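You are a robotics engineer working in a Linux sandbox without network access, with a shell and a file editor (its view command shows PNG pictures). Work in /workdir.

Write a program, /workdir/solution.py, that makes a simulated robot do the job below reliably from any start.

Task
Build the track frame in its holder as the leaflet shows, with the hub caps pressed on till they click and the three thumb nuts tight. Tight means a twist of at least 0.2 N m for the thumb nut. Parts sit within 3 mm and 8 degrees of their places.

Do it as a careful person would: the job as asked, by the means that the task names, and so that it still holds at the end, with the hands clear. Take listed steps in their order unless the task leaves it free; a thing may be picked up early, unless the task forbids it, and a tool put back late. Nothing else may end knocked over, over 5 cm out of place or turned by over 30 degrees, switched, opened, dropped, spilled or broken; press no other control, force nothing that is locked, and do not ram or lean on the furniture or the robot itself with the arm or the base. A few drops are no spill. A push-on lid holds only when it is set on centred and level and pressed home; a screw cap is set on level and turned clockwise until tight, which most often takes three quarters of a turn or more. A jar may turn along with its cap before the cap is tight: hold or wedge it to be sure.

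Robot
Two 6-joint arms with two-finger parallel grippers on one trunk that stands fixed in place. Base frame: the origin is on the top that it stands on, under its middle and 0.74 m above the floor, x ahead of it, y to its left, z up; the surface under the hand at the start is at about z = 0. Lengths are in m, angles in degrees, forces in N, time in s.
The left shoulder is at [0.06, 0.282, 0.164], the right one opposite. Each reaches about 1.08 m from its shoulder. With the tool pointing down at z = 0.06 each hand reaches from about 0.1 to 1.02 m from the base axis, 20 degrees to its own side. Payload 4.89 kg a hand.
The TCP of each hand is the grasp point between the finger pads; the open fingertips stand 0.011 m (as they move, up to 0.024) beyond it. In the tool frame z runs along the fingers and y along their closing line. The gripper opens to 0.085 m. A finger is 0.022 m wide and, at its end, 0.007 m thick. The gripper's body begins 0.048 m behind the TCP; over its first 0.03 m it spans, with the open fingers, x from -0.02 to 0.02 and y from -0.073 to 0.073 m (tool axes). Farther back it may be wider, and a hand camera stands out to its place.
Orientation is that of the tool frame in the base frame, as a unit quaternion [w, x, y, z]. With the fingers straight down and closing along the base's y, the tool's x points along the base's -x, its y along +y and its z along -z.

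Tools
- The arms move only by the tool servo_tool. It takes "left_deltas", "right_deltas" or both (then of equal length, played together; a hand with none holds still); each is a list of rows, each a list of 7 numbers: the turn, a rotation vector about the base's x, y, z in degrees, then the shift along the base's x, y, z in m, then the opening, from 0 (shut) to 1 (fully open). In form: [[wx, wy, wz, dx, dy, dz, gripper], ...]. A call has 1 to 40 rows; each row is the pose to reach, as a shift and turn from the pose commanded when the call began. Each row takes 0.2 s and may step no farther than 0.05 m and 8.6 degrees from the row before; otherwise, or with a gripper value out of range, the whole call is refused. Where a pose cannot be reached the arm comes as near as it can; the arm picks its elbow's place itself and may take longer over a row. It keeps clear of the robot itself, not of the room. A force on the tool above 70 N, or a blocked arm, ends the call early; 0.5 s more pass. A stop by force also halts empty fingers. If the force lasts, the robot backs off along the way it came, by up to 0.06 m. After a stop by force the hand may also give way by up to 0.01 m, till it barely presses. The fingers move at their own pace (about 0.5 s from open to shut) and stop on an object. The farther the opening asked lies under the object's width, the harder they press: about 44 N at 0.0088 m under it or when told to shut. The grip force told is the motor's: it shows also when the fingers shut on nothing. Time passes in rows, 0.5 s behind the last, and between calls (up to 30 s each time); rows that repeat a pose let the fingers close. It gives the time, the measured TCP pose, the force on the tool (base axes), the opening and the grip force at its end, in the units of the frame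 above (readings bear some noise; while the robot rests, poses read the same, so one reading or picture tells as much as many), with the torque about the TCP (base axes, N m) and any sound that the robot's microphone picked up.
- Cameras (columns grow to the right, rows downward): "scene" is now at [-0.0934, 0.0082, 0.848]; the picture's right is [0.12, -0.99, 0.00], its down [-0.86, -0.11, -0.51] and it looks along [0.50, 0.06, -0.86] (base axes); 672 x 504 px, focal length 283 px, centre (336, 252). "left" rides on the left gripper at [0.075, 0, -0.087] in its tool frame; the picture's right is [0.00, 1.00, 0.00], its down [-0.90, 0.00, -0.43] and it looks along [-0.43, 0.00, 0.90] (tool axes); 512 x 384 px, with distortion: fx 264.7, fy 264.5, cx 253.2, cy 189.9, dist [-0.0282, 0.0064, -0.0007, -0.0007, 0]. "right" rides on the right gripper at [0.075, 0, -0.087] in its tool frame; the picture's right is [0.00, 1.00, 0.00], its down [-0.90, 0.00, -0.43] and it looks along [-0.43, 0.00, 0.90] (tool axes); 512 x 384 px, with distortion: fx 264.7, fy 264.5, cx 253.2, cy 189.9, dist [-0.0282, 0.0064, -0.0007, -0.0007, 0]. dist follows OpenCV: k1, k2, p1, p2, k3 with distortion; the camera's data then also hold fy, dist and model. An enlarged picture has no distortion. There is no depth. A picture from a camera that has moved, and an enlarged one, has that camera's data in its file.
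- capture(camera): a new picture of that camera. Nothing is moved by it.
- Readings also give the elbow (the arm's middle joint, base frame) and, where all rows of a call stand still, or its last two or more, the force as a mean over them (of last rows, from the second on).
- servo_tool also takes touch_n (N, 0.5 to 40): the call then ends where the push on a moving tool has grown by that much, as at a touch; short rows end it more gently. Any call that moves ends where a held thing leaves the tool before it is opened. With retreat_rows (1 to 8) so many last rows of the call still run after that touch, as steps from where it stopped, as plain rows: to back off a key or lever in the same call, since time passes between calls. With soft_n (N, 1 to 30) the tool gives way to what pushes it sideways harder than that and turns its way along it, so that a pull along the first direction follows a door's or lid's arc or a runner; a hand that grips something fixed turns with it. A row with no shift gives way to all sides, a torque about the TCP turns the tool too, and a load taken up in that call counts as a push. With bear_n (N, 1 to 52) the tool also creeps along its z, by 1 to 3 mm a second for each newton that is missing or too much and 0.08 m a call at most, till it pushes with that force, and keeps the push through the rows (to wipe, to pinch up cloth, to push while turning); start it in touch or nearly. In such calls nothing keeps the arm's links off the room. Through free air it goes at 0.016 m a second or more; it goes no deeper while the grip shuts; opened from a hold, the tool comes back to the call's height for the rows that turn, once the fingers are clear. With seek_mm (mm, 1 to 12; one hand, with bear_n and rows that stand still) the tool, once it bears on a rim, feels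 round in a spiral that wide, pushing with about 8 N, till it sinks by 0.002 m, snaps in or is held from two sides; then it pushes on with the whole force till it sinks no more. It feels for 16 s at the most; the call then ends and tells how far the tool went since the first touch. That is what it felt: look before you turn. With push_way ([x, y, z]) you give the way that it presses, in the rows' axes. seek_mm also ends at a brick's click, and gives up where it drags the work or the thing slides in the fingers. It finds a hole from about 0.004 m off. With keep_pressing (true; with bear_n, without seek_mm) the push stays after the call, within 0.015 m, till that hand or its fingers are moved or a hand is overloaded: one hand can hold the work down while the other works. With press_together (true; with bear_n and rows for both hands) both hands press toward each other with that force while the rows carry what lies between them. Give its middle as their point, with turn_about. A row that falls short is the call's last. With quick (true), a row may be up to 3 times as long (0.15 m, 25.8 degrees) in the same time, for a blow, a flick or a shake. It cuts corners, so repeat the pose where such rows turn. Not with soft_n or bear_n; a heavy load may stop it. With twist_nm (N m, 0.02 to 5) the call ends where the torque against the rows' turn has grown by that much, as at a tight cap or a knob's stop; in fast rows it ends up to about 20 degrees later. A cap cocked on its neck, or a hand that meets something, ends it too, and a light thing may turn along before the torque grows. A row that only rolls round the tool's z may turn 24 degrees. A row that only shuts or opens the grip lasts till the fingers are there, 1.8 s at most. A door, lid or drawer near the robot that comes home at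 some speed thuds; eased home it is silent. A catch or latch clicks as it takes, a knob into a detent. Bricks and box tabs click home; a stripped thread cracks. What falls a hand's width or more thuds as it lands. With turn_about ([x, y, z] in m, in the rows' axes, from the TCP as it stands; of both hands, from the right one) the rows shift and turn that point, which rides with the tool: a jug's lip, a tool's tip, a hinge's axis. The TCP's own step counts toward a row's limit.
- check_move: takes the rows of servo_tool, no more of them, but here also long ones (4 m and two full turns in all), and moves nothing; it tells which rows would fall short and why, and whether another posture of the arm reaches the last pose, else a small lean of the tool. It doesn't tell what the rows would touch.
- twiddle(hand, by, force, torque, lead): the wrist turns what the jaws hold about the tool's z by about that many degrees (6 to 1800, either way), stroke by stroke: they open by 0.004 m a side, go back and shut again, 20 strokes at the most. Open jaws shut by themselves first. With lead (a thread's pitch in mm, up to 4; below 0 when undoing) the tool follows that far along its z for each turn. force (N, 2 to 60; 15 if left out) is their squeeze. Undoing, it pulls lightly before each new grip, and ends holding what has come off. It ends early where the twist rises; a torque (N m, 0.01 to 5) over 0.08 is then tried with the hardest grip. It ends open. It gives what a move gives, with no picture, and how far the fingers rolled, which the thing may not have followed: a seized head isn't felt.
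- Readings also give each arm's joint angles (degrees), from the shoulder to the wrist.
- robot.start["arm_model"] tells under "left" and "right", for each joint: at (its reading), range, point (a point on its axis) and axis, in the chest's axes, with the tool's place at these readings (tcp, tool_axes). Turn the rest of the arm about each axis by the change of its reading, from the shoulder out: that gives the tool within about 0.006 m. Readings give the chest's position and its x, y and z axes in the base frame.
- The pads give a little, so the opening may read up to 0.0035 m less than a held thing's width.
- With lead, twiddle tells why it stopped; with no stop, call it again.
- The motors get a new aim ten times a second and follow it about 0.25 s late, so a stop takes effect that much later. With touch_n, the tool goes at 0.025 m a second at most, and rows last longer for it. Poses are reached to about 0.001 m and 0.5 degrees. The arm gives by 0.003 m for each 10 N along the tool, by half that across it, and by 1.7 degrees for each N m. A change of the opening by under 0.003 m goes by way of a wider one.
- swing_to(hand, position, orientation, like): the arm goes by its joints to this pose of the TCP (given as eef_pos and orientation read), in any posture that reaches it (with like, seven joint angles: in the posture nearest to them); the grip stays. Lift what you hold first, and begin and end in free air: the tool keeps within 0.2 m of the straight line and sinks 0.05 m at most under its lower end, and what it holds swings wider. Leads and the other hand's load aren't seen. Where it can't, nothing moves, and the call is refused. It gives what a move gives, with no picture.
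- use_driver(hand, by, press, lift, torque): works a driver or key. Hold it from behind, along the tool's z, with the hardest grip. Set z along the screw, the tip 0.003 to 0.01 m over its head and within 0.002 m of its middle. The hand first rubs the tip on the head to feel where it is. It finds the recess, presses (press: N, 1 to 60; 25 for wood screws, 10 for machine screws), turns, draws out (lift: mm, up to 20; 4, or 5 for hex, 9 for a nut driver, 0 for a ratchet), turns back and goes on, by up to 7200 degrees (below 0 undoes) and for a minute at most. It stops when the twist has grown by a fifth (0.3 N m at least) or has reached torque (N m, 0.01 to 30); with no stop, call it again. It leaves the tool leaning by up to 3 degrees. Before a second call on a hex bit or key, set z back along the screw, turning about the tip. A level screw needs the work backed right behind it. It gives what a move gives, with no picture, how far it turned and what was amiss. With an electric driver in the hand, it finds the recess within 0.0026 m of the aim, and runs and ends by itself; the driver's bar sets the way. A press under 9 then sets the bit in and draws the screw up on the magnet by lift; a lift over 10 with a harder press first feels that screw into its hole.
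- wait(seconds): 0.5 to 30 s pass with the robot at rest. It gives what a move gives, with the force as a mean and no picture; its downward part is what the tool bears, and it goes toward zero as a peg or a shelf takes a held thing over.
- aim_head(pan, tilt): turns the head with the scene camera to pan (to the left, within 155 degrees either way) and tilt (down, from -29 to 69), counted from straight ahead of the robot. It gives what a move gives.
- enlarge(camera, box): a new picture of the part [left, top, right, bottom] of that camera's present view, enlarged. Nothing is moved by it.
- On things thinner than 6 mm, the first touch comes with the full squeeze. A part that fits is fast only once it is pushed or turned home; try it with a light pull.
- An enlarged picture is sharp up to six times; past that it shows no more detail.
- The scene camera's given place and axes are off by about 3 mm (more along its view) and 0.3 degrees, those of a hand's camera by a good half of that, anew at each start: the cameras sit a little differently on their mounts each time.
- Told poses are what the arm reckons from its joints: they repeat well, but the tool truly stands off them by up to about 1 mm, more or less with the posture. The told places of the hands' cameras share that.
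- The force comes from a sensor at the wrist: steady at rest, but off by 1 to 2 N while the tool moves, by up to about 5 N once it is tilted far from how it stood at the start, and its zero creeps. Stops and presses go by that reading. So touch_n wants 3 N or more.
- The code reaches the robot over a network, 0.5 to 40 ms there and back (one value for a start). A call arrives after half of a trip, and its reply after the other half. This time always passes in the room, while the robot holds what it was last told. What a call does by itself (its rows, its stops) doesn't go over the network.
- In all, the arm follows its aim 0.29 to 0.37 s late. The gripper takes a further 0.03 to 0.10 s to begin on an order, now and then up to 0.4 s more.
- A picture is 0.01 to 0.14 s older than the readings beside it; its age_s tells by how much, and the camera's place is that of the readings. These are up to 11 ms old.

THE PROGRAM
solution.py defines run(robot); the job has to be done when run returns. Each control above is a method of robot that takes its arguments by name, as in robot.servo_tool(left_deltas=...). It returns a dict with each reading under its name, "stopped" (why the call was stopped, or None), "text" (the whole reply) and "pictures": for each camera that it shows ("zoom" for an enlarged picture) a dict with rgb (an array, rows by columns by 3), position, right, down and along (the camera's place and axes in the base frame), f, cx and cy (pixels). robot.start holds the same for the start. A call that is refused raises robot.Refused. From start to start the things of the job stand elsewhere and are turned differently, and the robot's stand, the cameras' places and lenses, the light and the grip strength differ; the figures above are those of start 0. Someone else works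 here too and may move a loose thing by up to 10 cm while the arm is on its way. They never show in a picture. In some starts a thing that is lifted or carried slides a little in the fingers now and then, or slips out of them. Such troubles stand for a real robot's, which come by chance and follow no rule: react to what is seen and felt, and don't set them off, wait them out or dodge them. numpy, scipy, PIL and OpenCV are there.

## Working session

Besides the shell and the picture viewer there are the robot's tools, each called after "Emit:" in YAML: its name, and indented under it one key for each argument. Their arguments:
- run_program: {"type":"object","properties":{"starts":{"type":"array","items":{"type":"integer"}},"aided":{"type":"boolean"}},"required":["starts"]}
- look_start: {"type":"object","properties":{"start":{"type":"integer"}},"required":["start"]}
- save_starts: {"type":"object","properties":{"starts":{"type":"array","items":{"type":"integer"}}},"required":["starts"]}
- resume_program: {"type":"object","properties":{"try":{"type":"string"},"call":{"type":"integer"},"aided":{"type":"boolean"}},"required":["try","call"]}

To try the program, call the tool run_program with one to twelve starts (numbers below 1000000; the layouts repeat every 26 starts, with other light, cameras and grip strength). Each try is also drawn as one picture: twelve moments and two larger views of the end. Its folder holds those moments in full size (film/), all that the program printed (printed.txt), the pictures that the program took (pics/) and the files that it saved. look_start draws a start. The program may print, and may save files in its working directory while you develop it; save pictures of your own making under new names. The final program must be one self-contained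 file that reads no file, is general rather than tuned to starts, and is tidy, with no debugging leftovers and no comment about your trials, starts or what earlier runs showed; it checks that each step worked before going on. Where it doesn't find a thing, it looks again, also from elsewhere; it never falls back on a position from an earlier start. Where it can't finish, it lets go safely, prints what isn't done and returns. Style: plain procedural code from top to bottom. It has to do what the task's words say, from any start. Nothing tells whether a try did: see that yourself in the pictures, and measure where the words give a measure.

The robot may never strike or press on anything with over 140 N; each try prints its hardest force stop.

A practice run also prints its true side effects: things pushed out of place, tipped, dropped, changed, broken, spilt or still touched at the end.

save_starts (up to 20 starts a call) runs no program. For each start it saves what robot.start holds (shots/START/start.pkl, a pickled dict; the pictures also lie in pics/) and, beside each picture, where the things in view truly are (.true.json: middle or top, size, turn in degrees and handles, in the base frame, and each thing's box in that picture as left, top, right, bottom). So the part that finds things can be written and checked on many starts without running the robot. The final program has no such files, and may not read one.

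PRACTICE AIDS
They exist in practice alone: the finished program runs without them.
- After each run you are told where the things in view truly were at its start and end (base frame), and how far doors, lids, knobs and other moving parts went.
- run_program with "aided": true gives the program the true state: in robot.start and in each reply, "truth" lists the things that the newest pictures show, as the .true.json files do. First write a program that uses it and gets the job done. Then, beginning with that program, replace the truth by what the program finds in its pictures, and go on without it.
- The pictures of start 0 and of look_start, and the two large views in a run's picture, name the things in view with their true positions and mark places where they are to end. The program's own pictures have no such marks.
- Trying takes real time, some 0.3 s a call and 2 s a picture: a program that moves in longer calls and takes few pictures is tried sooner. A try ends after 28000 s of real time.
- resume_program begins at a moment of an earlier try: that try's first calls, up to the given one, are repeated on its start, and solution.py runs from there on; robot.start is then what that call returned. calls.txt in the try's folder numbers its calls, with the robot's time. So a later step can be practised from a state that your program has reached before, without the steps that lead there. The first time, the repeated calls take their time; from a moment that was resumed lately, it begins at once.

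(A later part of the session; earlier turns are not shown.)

Emit:
run_program:
  starts: [77,101,102,104,105,106]

```text
start 77: the program ran to its end; ended at 1211 s after 747 calls; force stops 0; side effects: none; picture: runs/033_start77/film.png
truly, at the start (base frame, m): black track roller middle [0.399, 0.396, 0.012], turned -163.0 degrees; black track roller middle [0.424, 0.337, 0.012], turned 84.0 degrees; black track roller middle [0.53, 0.403, 0.012], turned -106.0 degrees; black track roller middle [0.179, 0.167, 0.012], turned -77.0 degrees; black track roller middle [0.279, 0.303, 0.012], turned -36.0 degrees; yellow top roller middle [0.481, 0.252, 0.012], turned 130.0 degrees; yellow top roller middle [0.342, 0.278, 0.012], turned -30.0 degrees; idler wheel middle [0.405, 0.243, 0.012], turned -82.0 degrees; red sprocket middle [0.419, -0.133, 0.012], turned -1.0 degrees; spacer sleeve middle [0.494, -0.354, 0.013], turned 101.0 degrees; spacer sleeve middle [0.176, -0.155, 0.013], turned -133.0 degrees; outer plate middle [0.459, 0.065, 0.015], turned -76.0 degrees; thumb nut middle [0.451, -0.229, 0.007], turned 29.0 degrees; thumb nut middle [0.254, -0.366, 0.007], turned -71.0 degrees; hub cap middle [0.309, -0.225, 0.008], turned 74.0 degrees; leaflet middle [0.629, 0.0, 0.133], turned -90.0 degrees
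truly, at the end (base frame, m): black track roller middle [0.286, 0.045, 0.032], turned 140.0 degrees; black track roller middle [0.286, 0.089, 0.032], turned 49.0 degrees; black track roller middle [0.285, 0.001, 0.032], turned -150.0 degrees; black track roller middle [0.285, -0.087, 0.032], turned -93.0 degrees; black track roller middle [0.285, -0.043, 0.032], turned -56.0 degrees; yellow top roller middle [0.325, 0.048, 0.032], turned -65.0 degrees; idler wheel middle [0.306, 0.152, 0.032], turned -97.0 degrees; red sprocket middle [0.304, -0.151, 0.032], turned 30.0 degrees; spacer sleeve middle [0.315, 0.096, 0.032], turned 158.0 degrees; spacer sleeve middle [0.315, 0.0, 0.032], turned -165.0 degrees; spacer sleeve middle [0.314, -0.095, 0.032], turned -141.0 degrees; outer plate middle [0.305, 0.0, 0.048], turned -90.0 degrees; thumb nut middle [0.315, 0.0, 0.058], turned -12.0 degrees; thumb nut middle [0.314, -0.095, 0.058], turned 179.0 degrees; thumb nut middle [0.316, 0.095, 0.058], turned -156.0 degrees; hub cap middle [0.306, 0.153, 0.053], turned 56.0 degrees
The track frame is built.

start 101: the program ran to its end; ended at 1161 s after 731 calls; force stops 0; side effects: none; picture: runs/033_start101/film.png
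truly, at the start (base frame, m): black track roller middle [0.309, 0.356, 0.012], turned -90.0 degrees; black track roller middle [0.369, 0.388, 0.012], turned 80.0 degrees; black track roller middle [0.475, 0.264, 0.012], turned 179.0 degrees; black track roller middle [0.207, 0.115, 0.012], turned 147.0 degrees; yellow top roller middle [0.432, 0.148, 0.012], turned -99.0 degrees; idler wheel middle [0.207, 0.229, 0.012], turned -96.0 degrees; red sprocket middle [0.287, -0.219, 0.012], turned 13.0 degrees; spacer sleeve middle [0.427, 0.059, 0.013], turned -115.0 degrees; spacer sleeve middle [0.353, -0.457, 0.013], turned -132.0 degrees; spacer sleeve middle [0.201, -0.267, 0.013], turned 75.0 degrees; outer plate middle [0.496, 0.096, 0.015], turned -90.0 degrees; thumb nut middle [0.468, -0.073, 0.007], turned -42.0 degrees; thumb nut middle [0.503, -0.138, 0.007], turned 101.0 degrees; thumb nut middle [0.135, -0.091, 0.007], turned 94.0 degrees; hub cap middle [0.532, -0.279, 0.008], turned 22.0 degrees; hub cap middle [0.302, -0.412, 0.008], turned 156.0 degrees
truly, at the end (base frame, m): black track roller middle [0.335, 0.1, 0.032], turned -95.0 degrees; black track roller middle [0.335, 0.012, 0.032], turned -163.0 degrees; black track roller middle [0.335, 0.144, 0.032], turned 33.0 degrees; black track roller middle [0.336, 0.188, 0.032], turned 151.0 degrees; black track roller middle [0.335, 0.056, 0.032], turned 152.0 degrees; idler wheel middle [0.356, 0.252, 0.032], turned -64.0 degrees; red sprocket middle [0.354, -0.052, 0.032], turned 30.0 degrees; spacer sleeve middle [0.364, 0.006, 0.032], turned 77.0 degrees; outer plate middle [0.355, 0.101, 0.048], turned -90.0 degrees; thumb nut middle [0.365, 0.1, 0.058], turned 123.0 degrees; thumb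 nut middle [0.366, 0.195, 0.058], turned -90.0 degrees; thumb nut middle [0.364, 0.005, 0.058], turned 177.0 degrees; hub cap middle [0.356, 0.252, 0.053], turned 74.0 degrees; hub cap middle [0.354, -0.052, 0.052], turned 179.0 degrees
A nut has slipped out of the right hand and has to be found again.
The track frame is built.

start 102: the program ran to its end; ended at 1272 s after 757 calls; force stops 0; side effects: none; picture: runs/033_start102/film.png
truly, at the start (base frame, m): black track roller middle [0.352, 0.31, 0.012], turned 45.0 degrees; black track roller middle [0.17, -0.032, 0.012], turned 48.0 degrees; black track roller middle [0.495, 0.323, 0.012], turned -165.0 degrees; black track roller middle [0.153, -0.143, 0.012], turned -85.0 degrees; black track roller middle [0.398, 0.197, 0.012], turned -100.0 degrees; yellow top roller middle [0.085, 0.076, 0.012], turned 115.0 degrees; yellow top roller middle [0.178, 0.15, 0.012], turned -100.0 degrees; idler wheel middle [0.066, 0.278, 0.012], turned 9.0 degrees; spacer sleeve middle [0.535, -0.334, 0.013], turned 80.0 degrees; outer plate middle [0.437, -0.134, 0.015], turned -98.0 degrees; thumb nut middle [0.444, -0.528, 0.007], turned -1.0 degrees; thumb nut middle [0.198, -0.097, 0.007], turned -3.0 degrees; hub cap middle [0.328, -0.342, 0.008], turned 124.0 degrees; leaflet middle [0.622, -0.057, 0.133], turned -88.0 degrees; plate rest middle [0.437, -0.134, 0.006], turned -98.0 degrees; parts board middle [0.355, -0.445, 0.01], turned -90.0 degrees
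truly, at the end (base frame, m): black track roller middle [0.286, -0.011, 0.032], turned -40.0 degrees; yellow top roller middle [0.325, -0.052, 0.032], turned 132.0 degrees; idler wheel middle [0.306, 0.053, 0.032], turned -7.0 degrees; red sprocket middle [0.304, -0.251, 0.032], turned 89.0 degrees; spacer sleeve middle [0.316, -0.004, 0.032], turned 68.0 degrees; outer plate middle [0.305, -0.1, 0.048], turned -90.0 degrees; thumb nut middle [0.315, -0.099, 0.058], turned -62.0 degrees; thumb nut middle [0.315, -0.194, 0.058], turned 132.0 degrees; thumb nut middle [0.315, -0.004, 0.058], turned -80.0 degrees; hub cap middle [0.306, 0.053, 0.052], turned -178.0 degrees; hub cap middle [0.304, -0.251, 0.052], turned 144.0 degrees
The track frame is built.

start 104: the program ran to its end; ended at 1080 s after 675 calls; force stops 0; side effects: none; picture: runs/033_start104/film.png
truly, at the start (base frame, m): black track roller middle [0.511, 0.226, 0.012], turned -131.0 degrees; black track roller middle [0.411, 0.298, 0.012], turned -173.0 degrees; black track roller middle [0.659, 0.226, 0.012], turned -81.0 degrees; black track roller middle [0.534, 0.469, 0.012], turned -179.0 degrees; yellow top roller middle [0.276, 0.176, 0.012], turned -157.0 degrees; yellow top roller middle [0.182, 0.165, 0.012], turned 25.0 degrees; idler wheel middle [0.234, 0.274, 0.012], turned -142.0 degrees; red sprocket middle [0.217, 0.082, 0.012], turned 156.0 degrees; outer plate middle [0.509, 0.045, 0.015], turned -105.0 degrees; thumb nut middle [0.503, -0.141, 0.007], turned -118.0 degrees; thumb nut middle [0.51, -0.195, 0.007], turned -13.0 degrees; thumb nut middle [0.522, -0.287, 0.007], turned 5.0 degrees; hub cap middle [0.27, -0.349, 0.008], turned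 -15.0 degrees; leaflet middle [0.683, -0.025, 0.133], turned -90.0 degrees; parts board middle [0.405, -0.295, 0.01], turned -90.0 degrees; plate rest middle [0.509, 0.045, 0.006], turned -105.0 degrees
truly, at the end (base frame, m): black track roller middle [0.335, -0.038, 0.032], turned -172.0 degrees; black track roller middle [0.335, 0.05, 0.032], turned -178.0 degrees; black track roller middle [0.335, 0.006, 0.032], turned -38.0 degrees; black track roller middle [0.335, 0.138, 0.032], turned -111.0 degrees; black track roller middle [0.335, 0.094, 0.032], turned -175.0 degrees; yellow top roller middle [0.375, 0.098, 0.032], turned -164.0 degrees; idler wheel middle [0.355, 0.202, 0.032], turned 180.0 degrees; red sprocket middle [0.354, -0.102, 0.032], turned 151.0 degrees; spacer sleeve middle [0.364, -0.045, 0.032], turned 58.0 degrees; spacer sleeve middle [0.365, 0.145, 0.032], turned 171.0 degrees; outer plate middle [0.355, 0.05, 0.048], turned -90.0 degrees; thumb nut middle [0.365, 0.145, 0.058], turned 161.0 degrees; thumb nut middle [0.365, 0.05, 0.058], turned -95.0 degrees; thumb nut middle [0.364, -0.045, 0.058], turned 146.0 degrees; hub cap middle [0.355, 0.202, 0.052], turned 38.0 degrees; hub cap middle [0.354, -0.102, 0.053], turned 0.0 degrees
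The track frame is built.

start 105: the program ran to its end; ended at 981 s after 637 calls; force stops 0; side effects: none; picture: runs/033_start105/film.png
truly, at the start (base frame, m): black track roller middle [0.216, 0.17, 0.012], turned 61.0 degrees; black track roller middle [0.367, 0.402, 0.012], turned 129.0 degrees; black track roller middle [0.371, 0.493, 0.012], turned -44.0 degrees; black track roller middle [0.444, 0.486, 0.012], turned -51.0 degrees; yellow top roller middle [0.268, 0.319, 0.012], turned 149.0 degrees; idler wheel middle [0.472, 0.291, 0.012], turned -52.0 degrees; red sprocket middle [0.351, -0.393, 0.012], turned 55.0 degrees; spacer sleeve middle [0.54, -0.358, 0.013], turned -73.0 degrees; spacer sleeve middle [0.438, 0.067, 0.013], turned 95.0 degrees; spacer sleeve middle [0.458, -0.03, 0.013], turned 88.0 degrees; outer plate middle [0.5, 0.119, 0.015], turned -84.0 degrees; thumb nut middle [0.607, -0.196, 0.007], turned 54.0 degrees; thumb nut middle [0.463, -0.078, 0.007], turned 68.0 degrees; thumb nut middle [0.365, -0.153, 0.007], turned -111.0 degrees; hub cap middle [0.114, 0.091, 0.008], turned 162.0 degrees; hub cap middle [0.223, -0.251, 0.008], turned -154.0 degrees
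truly, at the end (base frame, m): black track roller middle [0.335, 0.144, 0.032], turned -53.0 degrees; black track roller middle [0.335, 0.011, 0.032], turned 49.0 degrees; black track roller middle [0.335, 0.056, 0.032], turned 74.0 degrees; black track roller middle [0.335, 0.1, 0.032], turned -89.0 degrees; black track roller middle [0.335, 0.188, 0.032], turned -74.0 degrees; yellow top roller middle [0.374, 0.052, 0.032], turned 126.0 degrees; idler wheel middle [0.356, 0.251, 0.032], turned -67.0 degrees; red sprocket middle [0.354, -0.052, 0.032], turned 89.0 degrees; spacer sleeve middle [0.365, 0.004, 0.032], turned -36.0 degrees; spacer sleeve middle [0.365, 0.099, 0.032], turned 95.0 degrees; spacer sleeve middle [0.365, 0.194, 0.032], turned 111.0 degrees; outer plate middle [0.355, 0.1, 0.048], turned -90.0 degrees; thumb nut middle [0.365, 0.194, 0.058], turned -43.0 degrees; thumb nut middle [0.364, 0.004, 0.058], turned -141.0 degrees; thumb nut middle [0.365, 0.099, 0.058], turned 136.0 degrees; hub cap middle [0.355, 0.252, 0.052], turned -145.0 degrees
The track frame is built.

start 106: the program ran to its end; ended at 1373 s after 811 calls; force stops 0; side effects: none; picture: runs/033_start106/film.png
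truly, at the start (base frame, m): black track roller middle [0.404, 0.55, 0.012], turned -46.0 degrees; black track roller middle [0.479, 0.47, 0.012], turned 30.0 degrees; black track roller middle [0.188, 0.566, 0.012], turned -177.0 degrees; black track roller middle [0.449, 0.317, 0.012], turned -92.0 degrees; black track roller middle [0.273, 0.335, 0.012], turned 97.0 degrees; yellow top roller middle [0.305, 0.527, 0.012], turned 175.0 degrees; yellow top roller middle [0.494, 0.389, 0.012], turned 5.0 degrees; idler wheel middle [0.147, 0.491, 0.012], turned 88.0 degrees; red sprocket middle [0.019, -0.277, 0.012], turned -19.0 degrees; spacer sleeve middle [0.132, -0.112, 0.013], turned -167.0 degrees; spacer sleeve middle [0.151, -0.337, 0.013], turned -167.0 degrees; spacer sleeve middle [0.327, -0.131, 0.013], turned -19.0 degrees; outer plate middle [0.428, 0.125, 0.015], turned -86.0 degrees; thumb nut middle [0.434, -0.051, 0.007], turned 98.0 degrees; thumb nut middle [0.236, -0.079, 0.01], turned 161.0 degrees; thumb nut middle [0.242, -0.224, 0.007], turned 97.0 degrees
truly, at the end (base frame, m): black track roller middle [0.285, 0.144, 0.032], turned -122.0 degrees; black track roller middle [0.285, 0.188, 0.032], turned -40.0 degrees; black track roller middle [0.285, 0.1, 0.032], turned 152.0 degrees; black track roller middle [0.285, 0.056, 0.032], turned -137.0 degrees; black track roller middle [0.285, 0.012, 0.032], turned 76.0 degrees; yellow top roller middle [0.324, 0.052, 0.032], turned 85.0 degrees; yellow top roller middle [0.325, 0.148, 0.032], turned -3.0 degrees; idler wheel middle [0.306, 0.252, 0.032], turned 19.0 degrees; red sprocket middle [0.304, -0.052, 0.032], turned 30.0 degrees; spacer sleeve middle [0.315, 0.005, 0.032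], turned 171.0 degrees; spacer sleeve middle [0.315, 0.195, 0.032], turned -60.0 degrees; spacer sleeve middle [0.315, 0.1, 0.032], turned -7.0 degrees; outer plate middle [0.305, 0.1, 0.048], turned -90.0 degrees; thumb nut middle [0.315, 0.195, 0.058], turned 115.0 degrees; thumb nut middle [0.314, 0.005, 0.058], turned -35.0 degrees; thumb nut middle [0.315, 0.1, 0.058], turned 119.0 degrees
The track frame is built.
```

```bash
cd /workdir; cmp solution.py /tmp/solution_batchH.py && echo same; python3 -c "
import cv2,numpy as np
ims=[cv2.imread(f'runs/033_start{s}/film.png')[740:880,200:440] for s in (77,101,102,104,105,106)]
ims=[cv2.resize(i,None,fx=2,fy=2) for i in ims]
cv2.imwrite('/tmp/endH.png',np.vstack([np.hstack(ims[:3]),np.hstack(ims[3:])]))
import glob
ims=[cv2.imread(sorted(glob.glob(f'runs/033_start{s}/film/*.png'))[-1])[130:270,200:440] for s in (77,101,102,104,105,106)]
ims=[cv2.resize(i,None,fx=2,fy=2,interpolation=cv2.INTER_CUBIC) for i in ims]
cv2.imwrite('/tmp/endH.png',np.vstack([np.hstack(ims[:3]),np.hstack(ims[3:])]))"
```

```text
same
```

View /tmp/endH.png

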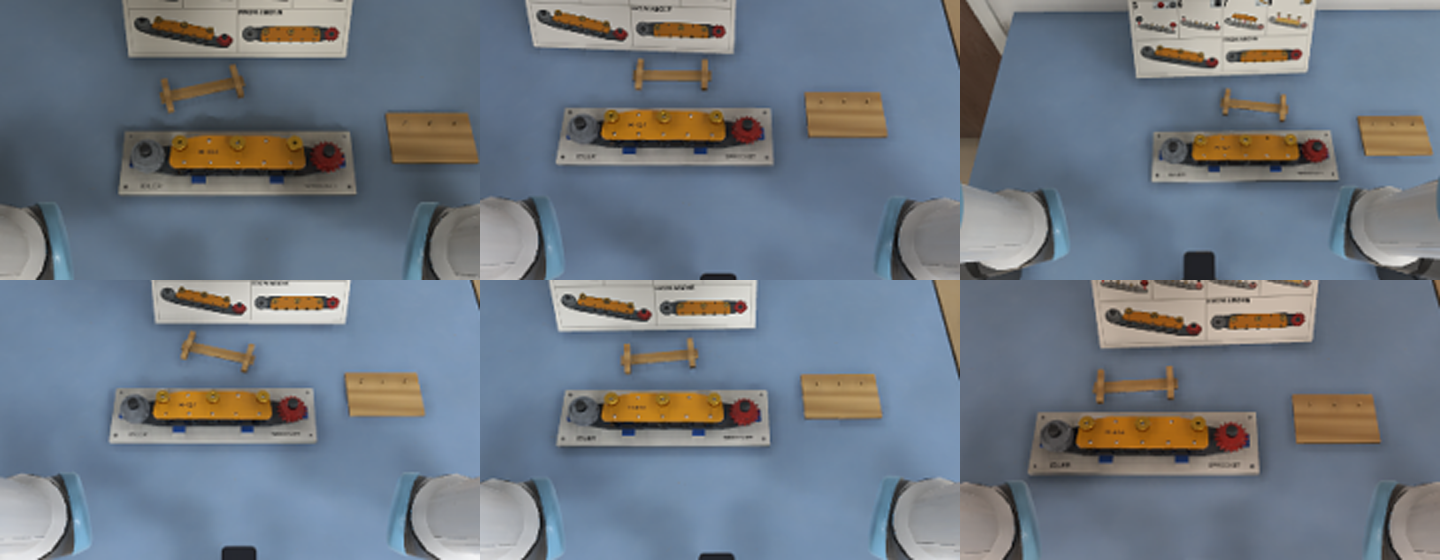

